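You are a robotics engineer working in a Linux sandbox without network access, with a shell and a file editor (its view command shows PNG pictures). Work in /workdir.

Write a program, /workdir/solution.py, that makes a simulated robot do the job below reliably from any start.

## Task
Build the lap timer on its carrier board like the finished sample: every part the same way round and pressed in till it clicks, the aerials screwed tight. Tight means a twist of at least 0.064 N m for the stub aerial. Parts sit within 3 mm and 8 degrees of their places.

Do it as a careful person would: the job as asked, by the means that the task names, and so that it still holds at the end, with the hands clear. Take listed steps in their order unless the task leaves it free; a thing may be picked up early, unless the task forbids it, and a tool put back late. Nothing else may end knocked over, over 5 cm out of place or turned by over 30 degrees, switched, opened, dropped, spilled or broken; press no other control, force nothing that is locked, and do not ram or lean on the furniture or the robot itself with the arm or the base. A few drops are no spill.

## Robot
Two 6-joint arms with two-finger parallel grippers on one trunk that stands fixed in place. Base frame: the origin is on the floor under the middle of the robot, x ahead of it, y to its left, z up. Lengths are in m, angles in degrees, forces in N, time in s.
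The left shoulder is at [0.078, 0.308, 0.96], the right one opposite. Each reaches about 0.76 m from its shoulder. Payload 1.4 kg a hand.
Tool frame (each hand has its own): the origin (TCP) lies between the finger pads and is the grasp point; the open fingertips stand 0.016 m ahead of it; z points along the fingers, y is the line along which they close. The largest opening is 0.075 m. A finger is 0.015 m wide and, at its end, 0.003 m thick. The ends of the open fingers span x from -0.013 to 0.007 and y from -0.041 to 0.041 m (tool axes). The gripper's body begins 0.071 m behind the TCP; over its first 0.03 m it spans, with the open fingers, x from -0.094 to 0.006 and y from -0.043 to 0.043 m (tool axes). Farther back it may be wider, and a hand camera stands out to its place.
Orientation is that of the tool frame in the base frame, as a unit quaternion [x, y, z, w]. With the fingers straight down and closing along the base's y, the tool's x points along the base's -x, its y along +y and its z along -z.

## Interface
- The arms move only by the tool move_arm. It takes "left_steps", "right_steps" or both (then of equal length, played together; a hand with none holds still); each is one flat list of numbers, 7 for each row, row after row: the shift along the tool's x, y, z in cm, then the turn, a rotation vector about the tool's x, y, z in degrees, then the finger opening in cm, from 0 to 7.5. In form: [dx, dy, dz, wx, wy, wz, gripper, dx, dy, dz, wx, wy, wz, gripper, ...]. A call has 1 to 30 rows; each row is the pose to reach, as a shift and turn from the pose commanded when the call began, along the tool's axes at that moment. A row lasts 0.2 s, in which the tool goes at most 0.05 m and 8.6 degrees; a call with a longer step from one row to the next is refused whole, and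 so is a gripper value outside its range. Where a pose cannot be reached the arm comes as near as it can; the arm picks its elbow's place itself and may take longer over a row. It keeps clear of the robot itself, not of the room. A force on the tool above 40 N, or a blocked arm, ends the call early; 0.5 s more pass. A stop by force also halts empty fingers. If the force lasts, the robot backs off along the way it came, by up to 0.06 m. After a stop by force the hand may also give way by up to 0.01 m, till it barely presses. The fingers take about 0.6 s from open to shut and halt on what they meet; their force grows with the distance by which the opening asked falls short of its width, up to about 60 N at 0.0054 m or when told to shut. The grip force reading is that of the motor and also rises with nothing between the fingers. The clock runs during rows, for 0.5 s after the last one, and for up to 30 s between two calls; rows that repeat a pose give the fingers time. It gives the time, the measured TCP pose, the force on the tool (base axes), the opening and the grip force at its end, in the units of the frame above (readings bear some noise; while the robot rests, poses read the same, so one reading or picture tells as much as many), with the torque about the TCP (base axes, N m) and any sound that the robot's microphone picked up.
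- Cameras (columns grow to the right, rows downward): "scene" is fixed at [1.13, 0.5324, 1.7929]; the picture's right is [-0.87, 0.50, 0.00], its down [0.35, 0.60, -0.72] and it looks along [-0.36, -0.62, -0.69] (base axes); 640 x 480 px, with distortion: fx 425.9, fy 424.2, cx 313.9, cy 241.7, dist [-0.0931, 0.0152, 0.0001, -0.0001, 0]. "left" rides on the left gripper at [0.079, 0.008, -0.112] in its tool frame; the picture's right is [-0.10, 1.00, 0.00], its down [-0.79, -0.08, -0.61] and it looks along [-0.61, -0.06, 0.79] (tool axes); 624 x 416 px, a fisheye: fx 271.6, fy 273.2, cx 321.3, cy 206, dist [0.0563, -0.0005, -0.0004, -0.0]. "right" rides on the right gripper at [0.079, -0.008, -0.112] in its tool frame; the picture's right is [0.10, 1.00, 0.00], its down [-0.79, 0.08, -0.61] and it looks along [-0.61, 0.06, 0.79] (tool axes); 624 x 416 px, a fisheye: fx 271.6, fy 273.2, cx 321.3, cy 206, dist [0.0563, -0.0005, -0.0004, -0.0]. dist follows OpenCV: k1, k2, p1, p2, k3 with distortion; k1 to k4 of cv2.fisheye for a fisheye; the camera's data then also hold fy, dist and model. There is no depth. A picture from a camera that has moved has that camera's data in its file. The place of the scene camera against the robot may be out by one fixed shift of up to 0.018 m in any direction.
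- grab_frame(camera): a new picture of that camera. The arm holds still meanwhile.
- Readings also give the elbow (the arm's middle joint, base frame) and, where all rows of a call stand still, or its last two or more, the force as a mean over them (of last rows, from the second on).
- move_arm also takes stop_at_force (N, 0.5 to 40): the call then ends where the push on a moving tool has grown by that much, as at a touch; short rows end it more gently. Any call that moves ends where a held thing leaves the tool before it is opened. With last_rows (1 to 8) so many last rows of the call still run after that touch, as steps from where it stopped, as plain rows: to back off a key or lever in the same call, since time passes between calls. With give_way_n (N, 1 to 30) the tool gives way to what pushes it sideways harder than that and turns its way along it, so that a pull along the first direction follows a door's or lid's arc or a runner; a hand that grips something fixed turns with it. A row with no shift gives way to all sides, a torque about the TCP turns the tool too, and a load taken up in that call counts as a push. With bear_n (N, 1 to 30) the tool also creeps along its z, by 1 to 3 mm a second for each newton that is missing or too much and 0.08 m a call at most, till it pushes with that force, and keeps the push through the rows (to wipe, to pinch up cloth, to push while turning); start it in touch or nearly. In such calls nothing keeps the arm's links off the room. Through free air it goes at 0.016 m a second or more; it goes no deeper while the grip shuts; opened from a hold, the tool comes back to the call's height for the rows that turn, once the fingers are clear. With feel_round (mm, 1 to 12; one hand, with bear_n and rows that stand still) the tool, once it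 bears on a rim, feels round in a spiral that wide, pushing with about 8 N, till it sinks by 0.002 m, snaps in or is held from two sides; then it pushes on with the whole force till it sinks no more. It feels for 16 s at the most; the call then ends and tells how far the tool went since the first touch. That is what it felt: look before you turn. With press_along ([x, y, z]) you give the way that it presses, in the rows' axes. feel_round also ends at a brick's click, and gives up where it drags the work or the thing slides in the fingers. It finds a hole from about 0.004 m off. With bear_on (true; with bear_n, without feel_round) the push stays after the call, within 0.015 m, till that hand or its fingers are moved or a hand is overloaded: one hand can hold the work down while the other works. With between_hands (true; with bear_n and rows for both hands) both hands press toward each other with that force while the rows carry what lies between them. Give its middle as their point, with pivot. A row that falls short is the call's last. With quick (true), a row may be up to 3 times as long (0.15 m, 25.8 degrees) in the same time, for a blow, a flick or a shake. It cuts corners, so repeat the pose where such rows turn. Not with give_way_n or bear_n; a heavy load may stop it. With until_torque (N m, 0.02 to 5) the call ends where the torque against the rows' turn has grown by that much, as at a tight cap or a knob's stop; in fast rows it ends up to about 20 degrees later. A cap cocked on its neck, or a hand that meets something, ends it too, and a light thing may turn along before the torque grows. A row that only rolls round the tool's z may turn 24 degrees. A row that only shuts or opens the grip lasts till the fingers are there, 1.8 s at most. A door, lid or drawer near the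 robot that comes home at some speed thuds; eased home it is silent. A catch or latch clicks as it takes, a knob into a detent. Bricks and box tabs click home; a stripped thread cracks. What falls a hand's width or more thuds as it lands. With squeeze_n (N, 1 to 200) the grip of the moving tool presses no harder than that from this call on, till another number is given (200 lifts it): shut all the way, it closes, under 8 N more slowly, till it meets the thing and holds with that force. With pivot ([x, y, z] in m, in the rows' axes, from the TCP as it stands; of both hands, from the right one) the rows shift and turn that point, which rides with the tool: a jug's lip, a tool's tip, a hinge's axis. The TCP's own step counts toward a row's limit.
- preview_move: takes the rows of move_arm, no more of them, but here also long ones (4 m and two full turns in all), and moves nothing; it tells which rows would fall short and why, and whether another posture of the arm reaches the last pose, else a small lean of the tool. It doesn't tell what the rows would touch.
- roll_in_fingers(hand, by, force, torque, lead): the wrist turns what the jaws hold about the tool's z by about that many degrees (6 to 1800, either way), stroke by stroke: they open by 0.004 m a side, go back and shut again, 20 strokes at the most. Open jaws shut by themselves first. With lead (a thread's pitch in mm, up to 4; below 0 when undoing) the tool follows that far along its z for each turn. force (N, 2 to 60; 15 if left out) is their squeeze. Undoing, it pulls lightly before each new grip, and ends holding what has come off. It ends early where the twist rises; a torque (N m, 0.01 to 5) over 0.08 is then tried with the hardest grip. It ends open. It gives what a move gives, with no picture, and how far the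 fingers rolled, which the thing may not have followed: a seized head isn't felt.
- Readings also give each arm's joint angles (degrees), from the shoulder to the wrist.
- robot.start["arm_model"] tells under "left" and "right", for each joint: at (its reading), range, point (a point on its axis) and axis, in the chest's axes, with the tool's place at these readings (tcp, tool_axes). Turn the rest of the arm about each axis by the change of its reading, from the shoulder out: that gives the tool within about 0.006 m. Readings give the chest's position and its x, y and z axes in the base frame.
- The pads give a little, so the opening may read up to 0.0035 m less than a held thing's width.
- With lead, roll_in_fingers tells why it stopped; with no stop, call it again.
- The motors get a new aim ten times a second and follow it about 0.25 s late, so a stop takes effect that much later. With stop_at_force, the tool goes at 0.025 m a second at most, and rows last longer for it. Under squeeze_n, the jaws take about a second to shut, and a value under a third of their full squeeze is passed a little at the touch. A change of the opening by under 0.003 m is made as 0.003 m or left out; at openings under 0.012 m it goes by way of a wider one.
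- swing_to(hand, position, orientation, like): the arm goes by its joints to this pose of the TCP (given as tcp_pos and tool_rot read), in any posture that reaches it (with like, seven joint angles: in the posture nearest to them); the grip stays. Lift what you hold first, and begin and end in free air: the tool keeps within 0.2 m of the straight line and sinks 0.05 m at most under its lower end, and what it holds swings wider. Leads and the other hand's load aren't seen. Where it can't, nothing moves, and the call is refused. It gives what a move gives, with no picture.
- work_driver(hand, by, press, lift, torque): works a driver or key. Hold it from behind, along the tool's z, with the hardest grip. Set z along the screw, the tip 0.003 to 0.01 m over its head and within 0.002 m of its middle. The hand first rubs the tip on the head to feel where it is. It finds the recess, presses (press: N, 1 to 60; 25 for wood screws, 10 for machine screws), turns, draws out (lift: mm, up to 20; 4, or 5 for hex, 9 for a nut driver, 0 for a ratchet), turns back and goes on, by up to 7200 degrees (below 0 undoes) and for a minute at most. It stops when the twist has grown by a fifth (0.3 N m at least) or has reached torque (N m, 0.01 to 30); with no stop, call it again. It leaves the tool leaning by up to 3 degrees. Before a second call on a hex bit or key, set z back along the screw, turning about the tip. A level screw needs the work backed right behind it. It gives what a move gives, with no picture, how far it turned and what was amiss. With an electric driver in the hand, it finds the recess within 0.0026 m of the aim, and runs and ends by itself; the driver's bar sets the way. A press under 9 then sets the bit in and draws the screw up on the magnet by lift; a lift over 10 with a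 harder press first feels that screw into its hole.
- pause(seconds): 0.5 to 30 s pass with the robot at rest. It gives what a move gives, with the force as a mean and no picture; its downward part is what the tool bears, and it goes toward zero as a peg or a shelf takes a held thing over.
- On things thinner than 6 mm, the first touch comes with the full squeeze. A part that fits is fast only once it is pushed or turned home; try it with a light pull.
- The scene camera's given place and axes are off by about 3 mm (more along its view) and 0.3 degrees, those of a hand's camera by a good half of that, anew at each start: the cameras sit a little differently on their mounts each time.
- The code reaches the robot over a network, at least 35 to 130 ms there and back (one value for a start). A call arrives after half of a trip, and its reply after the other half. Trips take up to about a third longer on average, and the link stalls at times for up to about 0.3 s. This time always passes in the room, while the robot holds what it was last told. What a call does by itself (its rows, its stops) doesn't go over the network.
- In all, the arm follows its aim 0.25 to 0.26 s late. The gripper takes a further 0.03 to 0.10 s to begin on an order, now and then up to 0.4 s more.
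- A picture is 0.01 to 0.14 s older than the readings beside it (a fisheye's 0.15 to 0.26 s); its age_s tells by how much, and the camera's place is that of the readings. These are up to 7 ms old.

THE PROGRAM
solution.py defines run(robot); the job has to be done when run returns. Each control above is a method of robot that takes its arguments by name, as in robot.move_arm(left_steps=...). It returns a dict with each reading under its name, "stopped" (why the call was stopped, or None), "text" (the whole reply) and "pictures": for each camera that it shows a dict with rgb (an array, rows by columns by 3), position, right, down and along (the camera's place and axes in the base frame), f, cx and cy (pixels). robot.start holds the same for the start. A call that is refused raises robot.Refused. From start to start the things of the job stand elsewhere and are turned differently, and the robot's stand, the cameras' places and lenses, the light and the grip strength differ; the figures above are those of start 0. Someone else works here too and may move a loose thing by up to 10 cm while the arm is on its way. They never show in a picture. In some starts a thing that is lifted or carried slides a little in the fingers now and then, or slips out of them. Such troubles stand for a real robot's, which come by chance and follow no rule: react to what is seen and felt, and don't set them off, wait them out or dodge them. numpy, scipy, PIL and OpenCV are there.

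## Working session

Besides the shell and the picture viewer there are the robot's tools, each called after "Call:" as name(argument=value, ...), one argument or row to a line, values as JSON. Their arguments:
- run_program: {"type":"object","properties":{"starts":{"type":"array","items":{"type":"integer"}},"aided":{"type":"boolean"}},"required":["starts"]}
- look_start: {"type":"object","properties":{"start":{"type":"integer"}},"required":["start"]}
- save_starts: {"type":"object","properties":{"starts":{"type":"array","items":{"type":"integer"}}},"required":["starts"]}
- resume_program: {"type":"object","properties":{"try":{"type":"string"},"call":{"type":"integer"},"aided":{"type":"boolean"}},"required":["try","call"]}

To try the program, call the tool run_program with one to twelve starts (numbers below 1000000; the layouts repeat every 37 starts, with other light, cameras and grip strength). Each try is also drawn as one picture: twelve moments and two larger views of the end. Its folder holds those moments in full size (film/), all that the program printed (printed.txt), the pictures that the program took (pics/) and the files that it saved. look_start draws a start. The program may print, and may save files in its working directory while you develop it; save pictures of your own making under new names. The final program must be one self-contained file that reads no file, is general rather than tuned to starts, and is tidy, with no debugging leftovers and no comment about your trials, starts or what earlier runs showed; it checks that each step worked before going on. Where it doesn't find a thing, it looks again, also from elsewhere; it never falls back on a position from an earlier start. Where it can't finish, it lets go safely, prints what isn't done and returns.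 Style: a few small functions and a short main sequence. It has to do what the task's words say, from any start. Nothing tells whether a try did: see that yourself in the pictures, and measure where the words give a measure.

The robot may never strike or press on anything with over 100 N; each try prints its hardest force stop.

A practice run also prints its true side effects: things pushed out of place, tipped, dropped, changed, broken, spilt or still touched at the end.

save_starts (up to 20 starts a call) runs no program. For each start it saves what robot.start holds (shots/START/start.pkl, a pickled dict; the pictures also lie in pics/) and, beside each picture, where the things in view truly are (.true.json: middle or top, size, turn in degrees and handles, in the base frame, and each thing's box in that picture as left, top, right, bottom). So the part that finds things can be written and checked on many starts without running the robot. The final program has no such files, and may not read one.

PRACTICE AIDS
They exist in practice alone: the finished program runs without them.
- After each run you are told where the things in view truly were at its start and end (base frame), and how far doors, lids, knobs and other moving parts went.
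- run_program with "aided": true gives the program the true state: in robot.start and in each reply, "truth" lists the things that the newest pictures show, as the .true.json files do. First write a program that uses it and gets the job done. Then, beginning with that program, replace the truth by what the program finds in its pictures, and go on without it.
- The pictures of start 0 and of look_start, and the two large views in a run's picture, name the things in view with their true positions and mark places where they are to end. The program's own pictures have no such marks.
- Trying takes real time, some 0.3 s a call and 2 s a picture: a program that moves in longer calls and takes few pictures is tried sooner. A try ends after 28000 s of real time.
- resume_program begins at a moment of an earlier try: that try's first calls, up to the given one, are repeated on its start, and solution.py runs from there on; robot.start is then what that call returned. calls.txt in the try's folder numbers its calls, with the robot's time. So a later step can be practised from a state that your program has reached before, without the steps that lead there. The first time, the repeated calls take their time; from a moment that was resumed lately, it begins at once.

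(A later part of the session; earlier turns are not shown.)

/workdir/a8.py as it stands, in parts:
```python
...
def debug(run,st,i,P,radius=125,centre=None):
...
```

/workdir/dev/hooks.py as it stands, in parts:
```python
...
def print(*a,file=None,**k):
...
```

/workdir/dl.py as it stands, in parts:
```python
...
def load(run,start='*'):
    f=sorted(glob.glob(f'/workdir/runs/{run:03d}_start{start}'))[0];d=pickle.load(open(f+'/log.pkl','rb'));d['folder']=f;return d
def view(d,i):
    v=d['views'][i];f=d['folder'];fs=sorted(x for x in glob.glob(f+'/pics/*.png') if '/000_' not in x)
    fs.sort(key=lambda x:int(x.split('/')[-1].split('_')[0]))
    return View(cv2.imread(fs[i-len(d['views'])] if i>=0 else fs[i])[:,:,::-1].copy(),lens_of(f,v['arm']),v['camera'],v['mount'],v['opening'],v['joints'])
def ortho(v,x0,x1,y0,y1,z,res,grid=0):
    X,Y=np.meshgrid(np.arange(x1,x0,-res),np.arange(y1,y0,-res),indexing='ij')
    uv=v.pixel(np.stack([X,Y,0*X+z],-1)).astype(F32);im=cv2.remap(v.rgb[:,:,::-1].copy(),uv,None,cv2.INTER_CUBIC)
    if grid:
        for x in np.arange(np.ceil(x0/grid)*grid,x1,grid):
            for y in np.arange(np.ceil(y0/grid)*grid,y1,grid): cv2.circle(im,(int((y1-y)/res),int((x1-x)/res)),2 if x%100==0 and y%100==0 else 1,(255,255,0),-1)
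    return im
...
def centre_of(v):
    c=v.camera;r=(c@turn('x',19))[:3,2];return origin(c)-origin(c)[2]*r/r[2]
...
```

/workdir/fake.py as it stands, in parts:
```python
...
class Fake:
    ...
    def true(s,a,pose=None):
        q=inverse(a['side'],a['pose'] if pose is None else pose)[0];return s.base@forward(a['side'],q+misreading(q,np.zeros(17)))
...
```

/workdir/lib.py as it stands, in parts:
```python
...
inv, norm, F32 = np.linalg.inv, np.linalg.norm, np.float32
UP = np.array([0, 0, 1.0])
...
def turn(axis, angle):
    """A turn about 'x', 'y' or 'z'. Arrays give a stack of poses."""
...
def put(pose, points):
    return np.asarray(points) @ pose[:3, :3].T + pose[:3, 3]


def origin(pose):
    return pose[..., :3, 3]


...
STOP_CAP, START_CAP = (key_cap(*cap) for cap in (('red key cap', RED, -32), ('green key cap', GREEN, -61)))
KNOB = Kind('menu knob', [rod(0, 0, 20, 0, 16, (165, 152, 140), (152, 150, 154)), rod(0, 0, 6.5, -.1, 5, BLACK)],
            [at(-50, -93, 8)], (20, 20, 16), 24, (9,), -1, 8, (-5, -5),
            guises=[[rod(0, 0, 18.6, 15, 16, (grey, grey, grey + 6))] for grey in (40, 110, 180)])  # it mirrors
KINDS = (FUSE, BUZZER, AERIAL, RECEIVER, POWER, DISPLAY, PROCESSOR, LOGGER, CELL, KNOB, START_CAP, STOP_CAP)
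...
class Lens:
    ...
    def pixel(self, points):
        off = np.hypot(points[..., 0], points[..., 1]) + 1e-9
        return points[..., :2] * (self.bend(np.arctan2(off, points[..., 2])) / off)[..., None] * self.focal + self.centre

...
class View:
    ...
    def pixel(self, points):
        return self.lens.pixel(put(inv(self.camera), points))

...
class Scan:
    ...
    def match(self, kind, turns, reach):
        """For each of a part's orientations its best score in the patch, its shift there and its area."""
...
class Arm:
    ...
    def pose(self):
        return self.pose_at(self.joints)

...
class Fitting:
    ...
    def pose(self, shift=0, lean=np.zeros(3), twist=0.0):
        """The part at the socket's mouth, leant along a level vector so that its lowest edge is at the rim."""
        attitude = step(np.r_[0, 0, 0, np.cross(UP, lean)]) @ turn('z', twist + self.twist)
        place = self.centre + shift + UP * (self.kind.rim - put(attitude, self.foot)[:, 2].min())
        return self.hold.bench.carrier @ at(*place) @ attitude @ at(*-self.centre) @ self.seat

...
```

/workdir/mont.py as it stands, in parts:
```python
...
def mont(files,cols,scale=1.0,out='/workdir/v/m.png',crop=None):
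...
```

View /workdir/v/m.png

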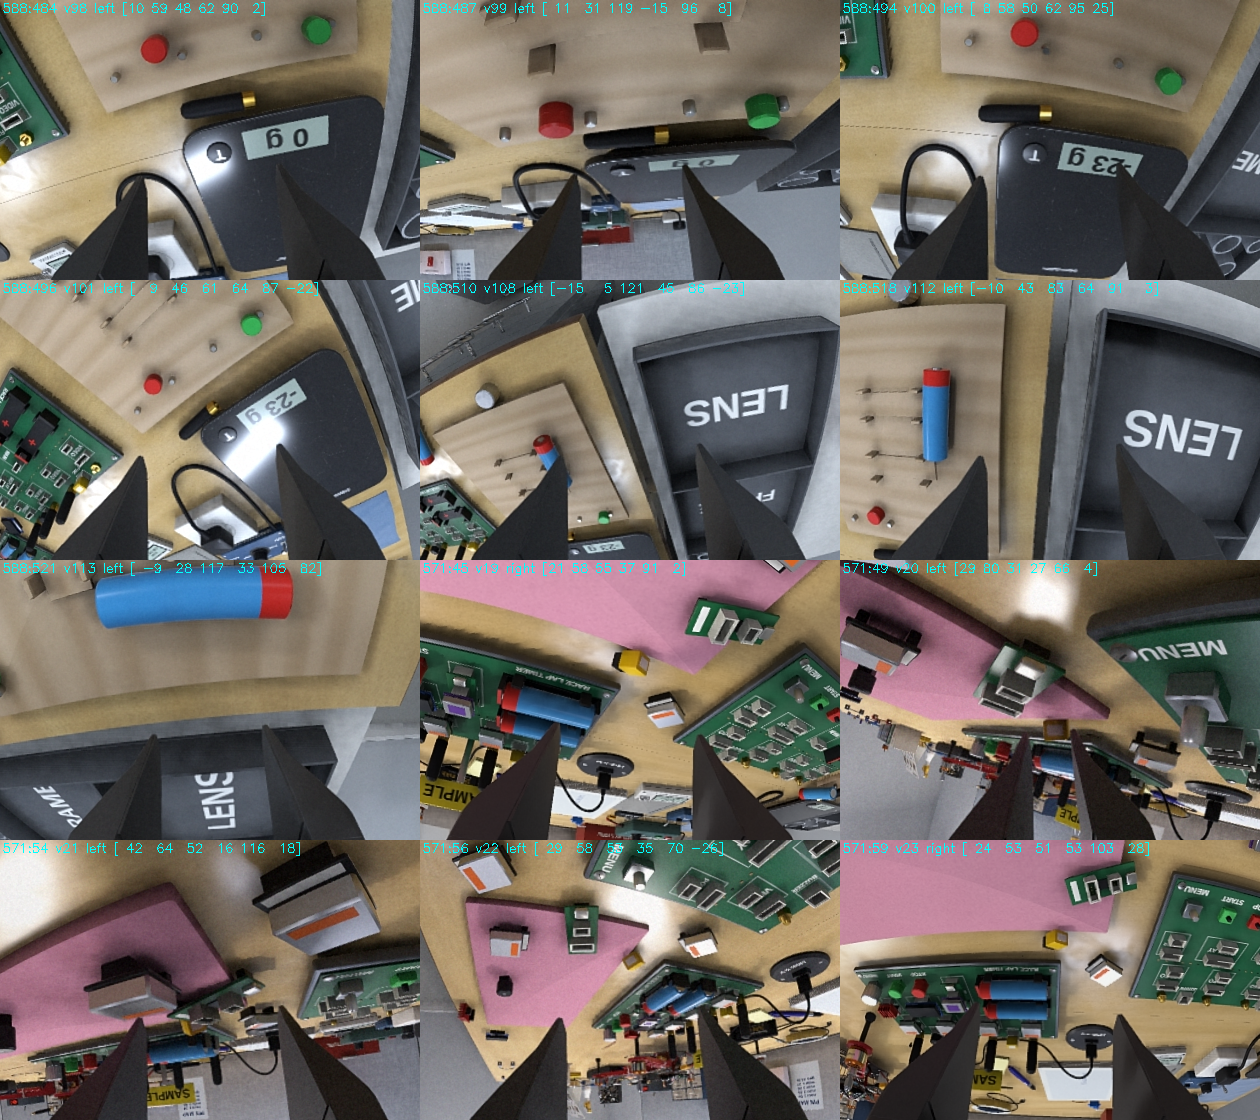

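```bash
cd /workdir; export OMP_NUM_THREADS=1 OPENBLAS_NUM_THREADS=1; cat > a23.py <<'E'
import re,glob,sys,collections,numpy as np
R=[]
for f in sorted(glob.glob('runs/030_start*/trace.txt')+glob.glob('runs/029_start*/trace.txt')):
    cur=None
    for l in open(f):
        m=re.match(r'\[(\d+) (\d+) (\d+)/(\d+)\] +(.*)',l)
        if not m: continue
        n,r=m.group(1),m.group(5)
        if r.startswith('take '):
            g=re.match(r'take (.*?) \[(.*?)\] yaw (\S+) tilt (\S+) q(\S+) (\w+) p(\S+) y(\S+) l(\S+) cost (\S+)',r).groups()
            cur=dict(id=f[6:8]+f[14:17]+'@'+n,kind=g[0],pos=np.round(np.array(g[1].split(),float)).astype(int),yaw=float(g[2]),tilt=float(g[3]),q=float(g[4]),p=float(g[6]),y=float(g[7]),l=float(g[8]),cost=float(g[9]),res=None);R.append(cur)
        elif cur and cur['res'] is None and r.startswith('taken'): cur['res']='ok '+r.split()[1]
        elif cur and cur['res'] is None and r.startswith('TROUBLE'): cur['res']='FAIL '+r[-34:]
for lo,hi in ((0,8),(8,16),(16,24),(24,32),(32,45),(45,999)):
    S=[c for c in R if lo<=c['cost']<hi];print(lo,hi,len(S),sum(c['res'].startswith('ok') for c in S if c['res']))
for c in R:
    ends=c['kind'] in('stub aerial','round cell','cell') and c['tilt']>45 and abs((c['yaw']-c['y'])%180-90)<30
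    if ends or (c['res'] or '').startswith('FAIL'): print(c['id'],c['kind'][-8:],c['pos'],'t%d q%.2f p%d l%d c%d'%(c['tilt'],c['q'],c['p'],c['l'],c['cost']),'ENDS' if ends else '',c['res'])
E
python a23.py; cat a8.py; ls runs/030_start588; cat runs/030_start588/printed.txt | tail -5
```

```text
0 8 251 239
8 16 151 143
16 24 57 48
24 32 20 16
32 45 7 5
45 999 11 1
29483@183  key cap [-150   94   -6] t0 q0.96 p0 l0 c0  FAIL ed key cap does not lie as it did 
29494@220 buzzer [ -50 -169    3] t0 q0.53 p20 l0 c3  FAIL does not hold the buzzer squarely 
29494@230 buzzer [ -26 -153    0] t5 q0.55 p21 l-2 c3  FAIL does not hold the buzzer squarely 
29495@70  key cap [-11 121  -6] t1 q0.33 p41 l0 c66  FAIL not get down to the green key cap 
29495@180 b aerial [-104   69   -5] t90 q0.72 p-30 l0 c11  FAIL d not get down to the stub aerial 
29495@189 b aerial [-104   69   -5] t90 q0.86 p-30 l0 c16  FAIL d not get down to the stub aerial 
29497@121 fuse [  -4 -194   -5] t67 q0.43 p-1 l-13 c76  FAIL d does not hold the fuse squarely 
29497@132 fuse [  -5 -193   -5] t67 q0.65 p-1 l-13 c80  FAIL d does not hold the fuse squarely 
29497@160 fuse [  -3 -194   -6] t69 q0.52 p48 l-9 c71  FAIL e fuse has shifted in the fingers 
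29497@373 b aerial [-129  156    5] t90 q0.67 p60 l0 c28 ENDS ok w49.1
29504@173 fuse [-149  -89   -6] t90 q0.56 p-35 l0 c12  FAIL hand did not get down to the fuse 
29515@121 fuse [-147 -297   -4] t95 q0.73 p0 l0 c26  FAIL d does not hold the fuse squarely 
29515@493 b aerial [-16 289   5] t90 q0.63 p30 l0 c17 ENDS ok w49.2
30562@1061 display [ -9 -43  12] t17 q0.47 p24 l-13 c25  FAIL d did not get down to the display 
30566@605 b aerial [ 24 163   5] t90 q0.60 p30 l0 c22 ENDS ok w49.1
30566@1124 cell [-65 203   9] t90 q1.01 p15 l0 c12 ENDS ok w64.1
30567@129 b aerial [-125  152    4] t90 q0.92 p-25 l0 c9  FAIL d not get down to the stub aerial 
30567@1302 enu knob [ 2 58  8] t36 q0.49 p11 l-17 c31  FAIL s not hold the menu knob squarely 
30569@592 b aerial [ 17 241   4] t91 q0.89 p45 l1 c25 ENDS ok w49.0
30569@610 b aerial [-110  -59   -5] t90 q0.83 p-30 l0 c12  FAIL not hold the stub aerial squarely 
30569@878 b aerial [-125  137   -6] t90 q0.78 p15 l0 c21 ENDS ok w49.1
30569@1320 r module [   1 -223   -4] t0 q0.43 p40 l0 c6  FAIL wer module does not lie as it did 
30571@45 fuse [  -2 -193   -6] t74 q0.62 p44 l-21 c85  FAIL E the fuse does not lie as it did 
30571@1307 cell [ 90 154  -2] t102 q0.36 p37 l-10 c18  FAIL E the cell does not lie as it did 
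30571@1319 cell [ 86 145  -2] t90 q0.52 p34 l-15 c17  FAIL hand did not get down to the cell 
30571@1343 cell [ 84 124  -2] t90 q0.38 p45 l0 c14  FAIL TROUBLE the cell does not come up 
30571@1376 cell [ 54 112  -2] t100 q0.57 p26 l-25 c63  FAIL hand did not get down to the cell 
30572@152 fuse [ 2 59  9] t180 q0.36 p45 l0 c125  FAIL hand did not get down to the fuse 
30572@472 b aerial [73  0 14] t0 q0.81 p50 l0 c5  FAIL not hold the stub aerial squarely 
30572@683 b aerial [-132   86   -5] t90 q0.75 p-40 l0 c16  FAIL tub aerial does not lie as it did 
30572@1375 display [ -87 -539   -4] t0 q0.88 p25 l0 c2  FAIL he display does not lie as it did 
30577@212 b aerial [ 64 -37  25] t0 q0.55 p45 l0 c4  FAIL d not get down to the stub aerial 
30577@222 b aerial [88 -6 14] t0 q0.72 p40 l0 c5  FAIL tub aerial does not lie as it did 
30577@236 b aerial [ 61 -19  26] t0 q0.69 p50 l0 c6  FAIL  the stub aerial does not come up 
30577@296 b aerial [118 -63  -5] t90 q0.78 p40 l0 c24  FAIL not hold the stub aerial squarely 
30577@453 b aerial [-146  335   -5] t90 q0.98 p15 l0 c14  FAIL d not get down to the stub aerial 
30577@462 b aerial [-151  336   -6] t90 q0.96 p-10 l0 c15  FAIL d not get down to the stub aerial 
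30577@471 b aerial [-149  336   -5] t90 q0.85 p0 l0 c16 ENDS FAIL not hold the stub aerial squarely 
30577@497 b aerial [ 89 154  -5] t90 q0.69 p35 l0 c16  FAIL  the stub aerial does not come up 
30577@510 b aerial [ 86 155  -5] t90 q0.76 p30 l0 c22  FAIL  the stub aerial does not come up 
30577@572 b aerial [ 84 144  -6] t89 q0.74 p29 l0 c21  FAIL  the stub aerial does not come up 
30577@603 b aerial [ 77 145  -5] t90 q0.71 p45 l0 c43  FAIL d not get down to the stub aerial 
30577@630 b aerial [ 74 145  -5] t90 q0.70 p30 l0 c69 ENDS FAIL d not get down to the stub aerial 
30577@657 b aerial [ 73 132  -5] t90 q0.70 p5 l-15 c21  FAIL d not get down to the stub aerial 
30577@1138 cell [-71 122  -4] t91 q0.94 p0 l1 c14 ENDS ok w64.0
30579@281 b aerial [-155  182   -5] t90 q0.91 p30 l0 c24 ENDS ok w49.1
30581@780 receiver [-138 -229    2] t0 q0.49 p0 l0 c11  FAIL o receiver does not lie as it did 
30581@1207 enu knob [-110 -404    2] t0 q0.33 p-5 l0 c1  FAIL  menu knob does not lie as it did 
30581@1290 enu knob [-107 -373    3] t0 q0.35 p15 l0 c1  FAIL s not hold the menu knob squarely 
30585@1162 enu knob [-132  -44   -4] t0 q0.45 p0 l0 c0  FAIL s not hold the menu knob squarely 
30588@123 b aerial [ -2 166   5] t90 q0.85 p0 l0 c21 ENDS ok w49.2
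30588@253 b aerial [-36 173   5] t90 q1.03 p15 l0 c24 ENDS ok w49.2
30588@484 b aerial [ 84 227  -5] t90 q0.48 p45 l0 c37 ENDS FAIL not hold the stub aerial squarely 
30588@518 b aerial [-56 361 -26] t90 q0.48 p15 l0 c68 ENDS FAIL not hold the stub aerial squarely 
30588@540 b aerial [-128  360  -26] t90 q0.49 p15 l0 c67 ENDS FAIL tub aerial does not lie as it did 
30588@892 cell [-62 278   6] t90 q1.07 p0 l0 c13 ENDS ok w64.1
from dl import *
import sys,lib
def debug(run,st,i,P,radius=125,centre=None):
    d=load(run,st);b=bench_of(d,i);V=view(d,i);V.information=d['views'][i]['information'];P=np.array(P,float)
    S=Scan(b,V);kinds=[k for k in KINDS if b.seats_left(k)]
    S.patch(P);G=sorted((g for k in kinds for g in S.guesses(k)),key=lambda g:-g[0])
    print('==',st,i,'dist %.0f'%norm(origin(V.camera)-P),'info',V.information is not None)
    for g in G[:6]:
        s,p=S.polish(*g[1:]);q=p.quality;m=b.refine(V,p,3);print('  %s rough %.0f score %.0f q %.2f m %.2f'%(p.kind.name,g[0],s,q,m),p.middle,'up %.1f'%p.pose[2,2])
    ims=[close(V,P,40,200)]
    for a in (S.thing,S.known):
        W=View(np.repeat((a*255).astype(np.uint8)[...,None],3,2),V.lens,V.camera,V.mount,V.opening,V.joints);ims.append(close(W,P,40,200))
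    return ims
if __name__=='__main__':
    mont(debug(29,511,112,[69,-145,-5])+debug(29,511,122,[69,-145,-5])+debug(29,511,124,[69,-145,-5])+debug(29,511,5,[69,-145,-5])+debug(29,493,33,[79,163,-6])+debug(29,493,31,[79,163,-6])+debug(29,493,18,[79,163,-6]),6)
calls.txt
film
film.png
log.pkl
pics
printed.txt
solution.py
trace.txt
Not done: stub aerial
```

```bash
cd /workdir; export OMP_NUM_THREADS=1 OPENBLAS_NUM_THREADS=1; cat > a24.py <<'E'
from a8 import *
d=load(30,579);P=put(d['base'],[680,-161,766]);print(P)
ims=[]
for i,v in enumerate(d['views'][:60]):
    V=view(d,i) if norm((origin(v['camera'])-P)[:2])<330 else None
    if V:
        u=V.pixel(P).astype(int)
        if 0<u[0]<624 and 0<u[1]<416 and V.clear[u[1],u[0]]: print(i,v['n'],u,norm(centre_of(V)[:2]-P[:2]).round());ims.append(i)
I=[i for i in ims if i>=5]
mont(sum([debug(30,579,i,P) for i in I[:4]],[])+debug(30,571,23,[-3,-194,-5])+debug(30,571,22,[-3,-194,-5])+debug(30,588,100,[82,215,-5])+debug(30,588,101,[82,215,-5]),6)
E
python a24.py; cat mont.py | head -20
```

```text
[  71.87 -157.5    -5.6 ]
0 5 [180 106] 146.0
2 9 [202 130] 128.0
3 11 [143  81] 159.0
4 13 [159  77] 140.0
5 15 [302 171] 86.0
6 17 [207 195] 176.0
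7 19 [343 240] 180.0
12 30 [151 185] 220.0
27 61 [194 200] 196.0
28 63 [228 126] 95.0
29 65 [306 256] 190.0
30 67 [341 165] 77.0
32 71 [454 170] 170.0
34 75 [558 150] 280.0
40 93 [151 135] 104.0
41 96 [148 135] 102.0
45 127 [546 207] 267.0
48 139 [86 58] 186.0
49 142 [79 59] 190.0
50 147 [85 44] 150.0
== 579 5 dist 309 info True
  fuse rough 35 score 38 q 0.31 m 0.74 [  76.33 -161.23   -5.69] up 0.0
  fuse rough 28 score 31 q 0.25 m 0.74 [  73.91 -161.67   -4.6 ] up 0.0
  fuse rough 26 score 26 q 0.21 m 0.75 [  70.63 -162.04   -5.56] up -0.0
  fuse rough 20 score 23 q 0.17 m 0.68 [  68.48 -162.96   -4.57] up -0.0
  menu knob rough 18 score 24 q 0.17 m 0.10 [  69.27 -164.03   -1.71] up 0.0
  menu knob rough 18 score 23 q 0.16 m 0.19 [  67.14 -165.33   -1.79] up -0.0
== 579 6 dist 348 info True
  menu knob rough 43 score 42 q 0.22 m -0.40 [  70.88 -158.78   -3.44] up 1.0
  fuse rough 43 score 43 q 0.27 m 0.48 [  75.69 -157.19   -5.62] up -0.0
  fuse rough 40 score 41 q 0.33 m 0.65 [  79.2  -160.44   -5.62] up 0.0
  fuse rough 39 score 38 q 0.23 m 0.46 [  73.34 -157.35   -4.68] up -0.0
  menu knob rough 36 score 48 q 0.27 m 0.10 [  68.53 -156.55   -1.75] up 0.0
  fuse rough 36 score 37 q 0.30 m 0.75 [  73.12 -160.6    -5.62] up -0.0
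== 579 7 dist 365 info True
  fuse rough 31 score 31 q 0.25 m 0.78 [  74.38 -161.83   -5.62] up 0.0
  fuse rough 21 score 25 q 0.21 m 0.81 [  72.2  -162.51   -4.62] up 0.0
  fuse rough 18 score 18 q 0.14 m 0.74 [  70.58 -163.     -5.55] up -0.0
  fuse rough 5 score 7 q 0.06 m 0.71 [  67.59 -163.16   -4.6 ] up 0.0
  menu knob rough 1 score 4 q 0.03 m 0.20 [  67.61 -164.68   -1.79] up 0.0
  menu knob rough 0 score 4 q 0.03 m 0.17 [  67.99 -161.52   -1.73] up -0.0
== 579 12 dist 335 info False
  fuse rough 41 score 44 q 0.28 m 0.53 [  82.64 -162.08   -1.55] up -1.0
  fuse rough 41 score 46 q 0.36 m 0.53 [  80.3  -158.95   -1.5 ] up -1.0
  fuse rough 38 score 45 q 0.33 m 0.73 [  81.86 -163.87   -5.8 ] up 0.0
  fuse rough 38 score 44 q 0.29 m 0.53 [  82.36 -161.88   -1.6 ] up -1.0
  stub aerial rough 24 score 24 q 0.17 m 0.41 [  93.75 -169.39   -5.13] up -0.0
  green key cap rough 8 score 10 q 0.12 m 0.22 [  82.64 -160.94   -6.  ] up 1.0
== 571 23 dist 235 info False
  fuse rough 61 score 62 q 0.39 m 0.60 [  -4.85 -194.14   -5.09] up -0.0
  fuse rough 60 score 65 q 0.42 m 0.72 [  -1.89 -195.31   -4.61] up 0.0
  fuse rough 60 score 62 q 0.38 m 0.60 [  -4.56 -193.07   -5.67] up -0.0
  fuse rough 58 score 63 q 0.38 m 0.71 [  -0.54 -196.06   -5.62] up 0.0
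  menu knob rough 33 score 43 q 0.24 m 0.25 [  -8.95 -188.35   -0.47] up -0.0
  menu knob rough 32 score 42 q 0.29 m 0.23 [  -7.96 -187.4    -1.91] up -0.0
== 571 22 dist 248 info True
  menu knob rough 41 score 68 q 0.48 m 0.01 [  -7.6  -154.7     1.21] up 0.3
  menu knob rough 40 score 68 q 0.48 m 0.38 [  -6.85 -153.94   -0.33] up -0.2
  fuse rough 37 score 38 q 0.27 m 0.49 [  -0.93 -192.54   -4.57] up 0.0
  processor rough 35 score 43 q 0.20 m 0.27 [ -27.04 -135.74   12.62] up -0.2
  menu knob rough 35 score 57 q 0.33 m -0.06 [  -7.8  -157.44    0.75] up 0.0
  processor rough 32 score 42 q 0.21 m 0.25 [ -27.14 -135.94   12.61] up -0.2
== 588 100 dist 184 info False
  stub aerial rough 57 score 52 q 0.19 m 0.59 [ 90.7  202.57  -4.42] up -0.1
  stub aerial rough 43 score 35 q 0.13 m 0.45 [ 91.84 200.94  -3.97] up 0.0
  display rough 33 score 27 q 0.06 m 0.33 [ 86.64 202.63  14.86] up 1.0
  display rough 29 score 27 q 0.08 m 0.42 [ 90.49 202.92   1.17] up -0.0
  display rough 27 score 37 q 0.09 m 0.45 [ 91.49 201.78   5.61] up 0.0
  video receiver rough 26 score 29 q 0.13 m 0.60 [ 79.03 203.05  19.99] up 0.0
== 588 101 dist 250 info False
  stub aerial rough 43 score 36 q 0.14 m 0.73 [ 91.88 201.91  -5.34] up -0.0
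  stub aerial rough 24 score 21 q 0.08 m 0.52 [ 92.84 199.48  -5.13] up 0.0
  display rough 15 score 17 q 0.06 m 0.44 [ 82.85 211.77  21.09] up 0.1
  display rough 13 score 8 q 0.02 m 0.35 [ 87.45 217.66  15.  ] up 1.0
  display rough 12 score 16 q 0.04 m 0.47 [ 86.05 209.38  20.92] up 0.0
  stub aerial rough 11 score 14 q 0.07 m 0.39 [ 83.23 218.05  24.51] up 1.0
import sys,cv2,numpy as np
def mont(files,cols,scale=1.0,out='/workdir/v/m.png',crop=None):
    ims=[]
    for f in files:
        im=cv2.imread(f) if isinstance(f,str) else f
        if crop: im=im[crop[1]:crop[3],crop[0]:crop[2]]
        if scale!=1: im=cv2.resize(im,None,fx=scale,fy=scale,interpolation=cv2.INTER_CUBIC if scale>1 else cv2.INTER_AREA)
        im=np.ascontiguousarray(im)
        if isinstance(f,str): cv2.putText(im,f.split('/')[-1][:-4],(3,12),0,0.45,(0,255,255),1)
        ims.append(im)
    H=max(i.shape[0] for i in ims);W=max(i.shape[1] for i in ims)
    ims=[cv2.copyMakeBorder(i,0,H-i.shape[0],0,W-i.shape[1],0) for i in ims]
    while len(ims)%cols: ims.append(np.zeros_like(ims[0]))
    cv2.imwrite(out,np.vstack([np.hstack(ims[i:i+cols]) for i in range(0,len(ims),cols)]))
if __name__=='__main__':
    mont(sys.argv[3:],int(sys.argv[1]),float(sys.argv[2]))
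```

View /workdir/v/m.png

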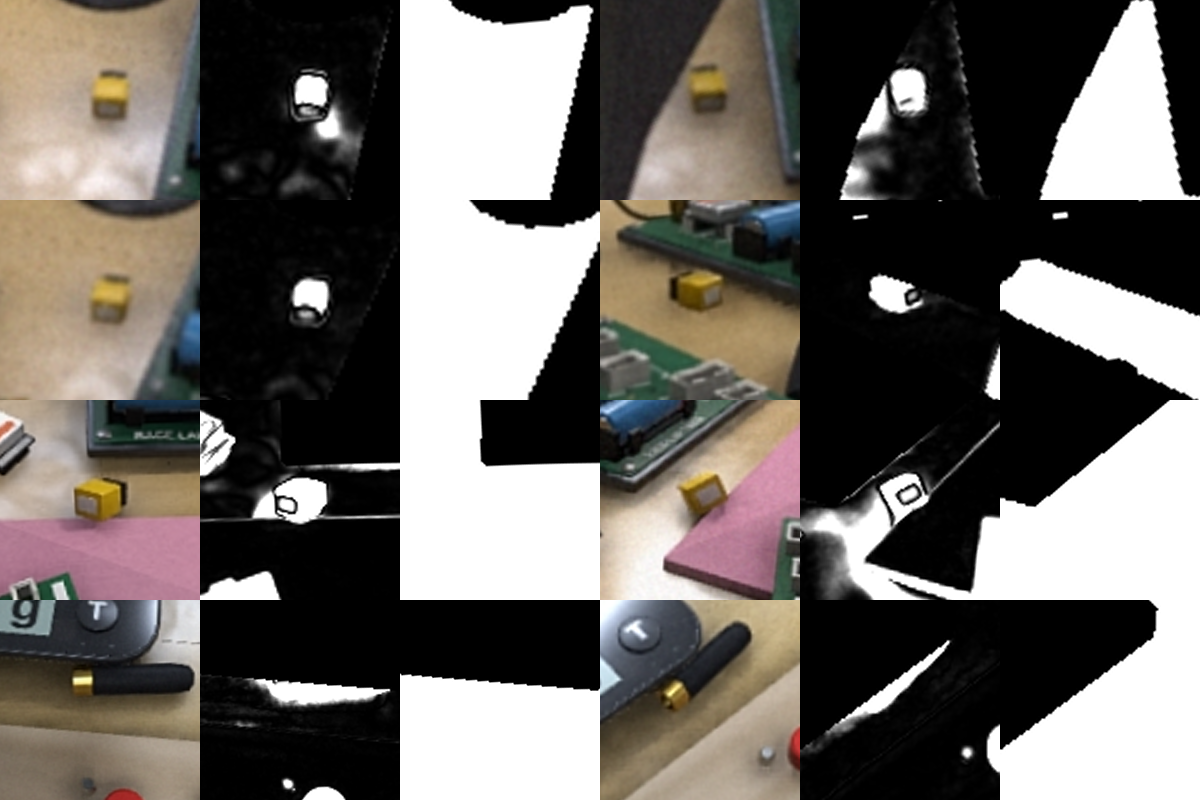

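```bash
cd /workdir; export OMP_NUM_THREADS=1 OPENBLAS_NUM_THREADS=1; python - <<'E'
import json,glob,collections,numpy as np
R=collections.defaultdict(list)
for s in range(37):
    seen={}
    for f in glob.glob(f'shots/{s}/pics/*.true.json'):
        d=json.load(open(f));T=d if isinstance(d,list) else d.get('things',d)
        for t in T: seen[(t['name'],tuple(t['centre']))]=t
    car=[t for t in seen.values() if 'carrier' in t['name']]
    if s==0: print(sorted({t['name'] for t in seen.values()}),car[:1])
    c=np.array(car[0]['centre'])*1e3
    for t in seen.values(): R[t['name']].append(np.r_[np.array(t['centre'])*1e3-c,t.get('yaw',0),np.array(t['size'])*1e3])
np.set_printoptions(precision=0,suppress=True,linewidth=200)
for k,L in R.items():
    L=np.array(L)
    if L[:,4:].max()>66: print(k,len(L),'min',L.min(0)[:4],'max',L.max(0)[:4],'size',L[:,4:].min(0),L[:,4:].max(0))
E
```

```text
['blue display module', 'green processor module', 'purple logger module', 'red power module', 'round buzzer', 'round cell', 'stub aerial', 'video receiver module', 'yellow fuse'] []Traceback (most recent call last):
  File "<stdin>", line 10, in <module>
IndexError: list index out of range
```

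```bash
cd /workdir; export OMP_NUM_THREADS=1 OPENBLAS_NUM_THREADS=1; cat > a25.py <<'E'
from dl import *
ims=[]
for f in sorted(glob.glob('runs/030_start*'))+sorted(glob.glob('runs/029_start*'))[:6]:
    d=load(int(f[5:8]),f.split('start')[1]);V=view(d,18);im=ortho(V,40,280,110,380,4,1.2)
    P=lambda x,y:(int((380-y)/1.2),int((280-x)/1.2))
    cv2.rectangle(im,P(94,174),P(266,326),(0,255,0),1);cv2.putText(im,f[-3:],(2,12),0,.45,(0,255,255),1);ims.append(im)
mont(ims,6)
E
python a25.py
```

```text
(no output)
```

View /workdir/v/m.png

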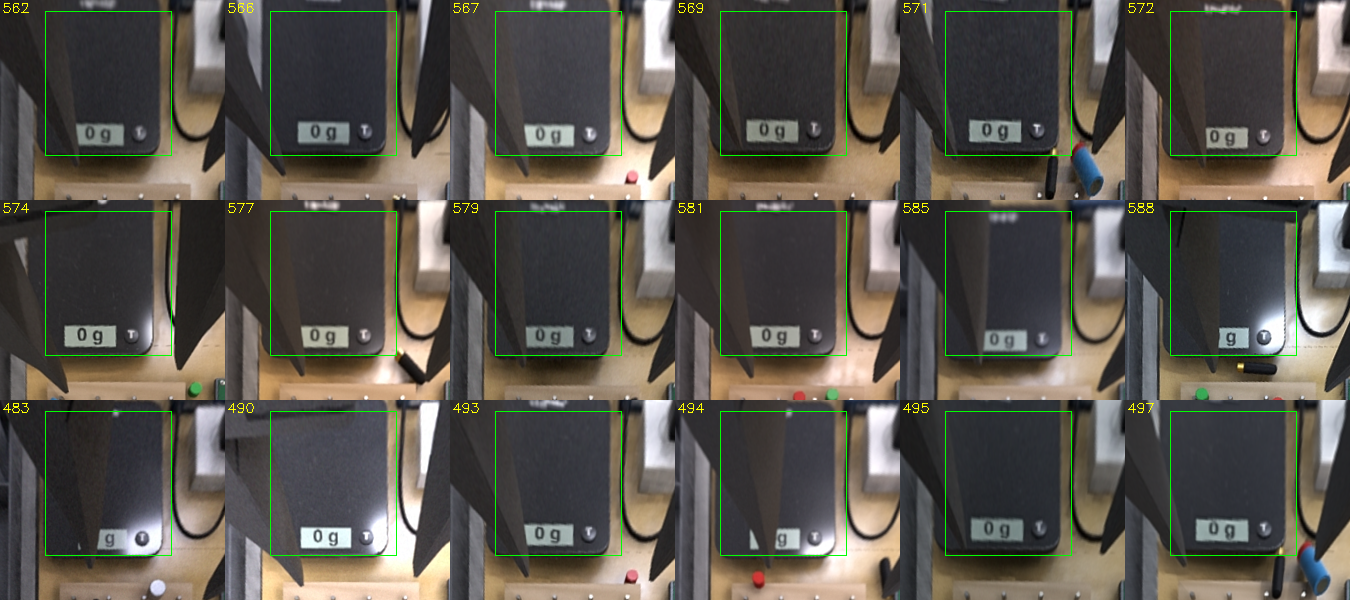

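```bash
cd /workdir; export OMP_NUM_THREADS=1 OPENBLAS_NUM_THREADS=1; cat ed.py; cat > a26.py <<'E'
from dl import *
import itertools,collections
R=collections.defaultdict(list)
for f in sorted(glob.glob('runs/030_start*'))+sorted(glob.glob('runs/029_start*')):
    d=load(int(f[5:8]),f.split('start')[1])
    for vi,G in itertools.groupby(d['fits'],lambda x:x['view']):
        G=list(G);g=G[0];k=KINDS[g['kind']]
        if k in(KNOB,START_CAP,STOP_CAP) and d['views'][vi]['opening']<40 and g['match']>.25:
            V=view(d,vi);pose=g['pose'];size=k.size;s=origin(V.camera)-put(pose,[0,0,size[2]/2]);fc=pose[:3,2]@s/norm(s)
            if abs(fc)<.4: continue
            ring=turn('z',np.arange(0,360,45))[:,:3,0]
            spots=[V.pixel(put(pose,UP*size[2]*(fc>0)+ring*r)).T[::-1] for r in(1,size[0]/3)]
            inner,outer=(map_coordinates(V.rgb.max(2)+F32(8),sp,order=1) for sp in spots)
            R[k.name,fc>0].append((round(float(inner.min()/np.median(outer)),2),f[-3:]+'@%d'%d['views'][vi]['n']))
for k,L in R.items(): L.sort();print(k,len(L),' '.join('%.2f:%s'%x for x in L if x[0]<.8 or not k[1]))
E
python a26.py
```

```text
def edit(f,*pairs):
    s=open(f).read()
    for a,b in zip(pairs[::2],pairs[1::2]):
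        if isinstance(a,tuple):
            i=s.index(a[0]);j=s.index(a[1],i) if a[1] else len(s);s=s[:i]+b+s[j:]
        else:
            assert s.count(a)==1,(a,s.count(a));s=s.replace(a,b)
    open(f,'w').write(s)
('green key cap', True) 206 0.07:503@344 0.07:503@359 0.08:503@374 0.08:577@1279 0.09:503@352 0.09:577@1249 0.09:577@1264 0.10:503@329 0.10:503@334 0.10:503@367 0.11:503@322 0.11:503@337 0.11:503@349 0.11:503@364 0.11:577@1294 0.12:503@236 0.12:503@319 0.12:577@1254 0.12:577@1257 0.12:577@1269 0.12:577@1284 0.13:503@390 0.13:577@1242 0.13:577@1272 0.14:577@1287 0.15:577@1239 0.16:503@135 0.16:503@316 0.16:503@459 0.17:503@105 0.17:503@254 0.17:503@396 0.17:503@435 0.17:503@465 0.18:483@98 0.18:503@108 0.18:503@239 0.18:503@242 0.19:503@123 0.19:503@145 0.20:503@102 0.20:503@115 0.20:503@120 0.20:503@269 0.20:503@284 0.20:503@287 0.20:577@1230 0.21:503@130 0.21:503@150 0.21:503@153 0.21:503@176 0.21:503@257 0.21:503@272 0.21:503@310 0.21:503@72 0.21:503@79 0.22:503@160 0.23:503@138 0.24:503@441 0.26:503@198 0.26:503@96 0.28:577@1236 0.29:503@413 0.30:503@230 0.30:503@249 0.32:503@264 0.34:503@279 0.34:503@294 0.35:483@116 0.35:495@73 0.38:503@204 0.42:503@182 0.45:503@419 0.48:490@167 0.68:483@103
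('red key cap', True) 60 
('menu knob', True) 145 0.63:581@1210 0.68:581@1218 0.71:585@1187 0.72:585@1184 0.75:585@1194 0.75:585@1230
('green key cap', False) 4 0.20:577@1102 0.25:577@1179 0.49:577@1185 0.63:577@1109
```

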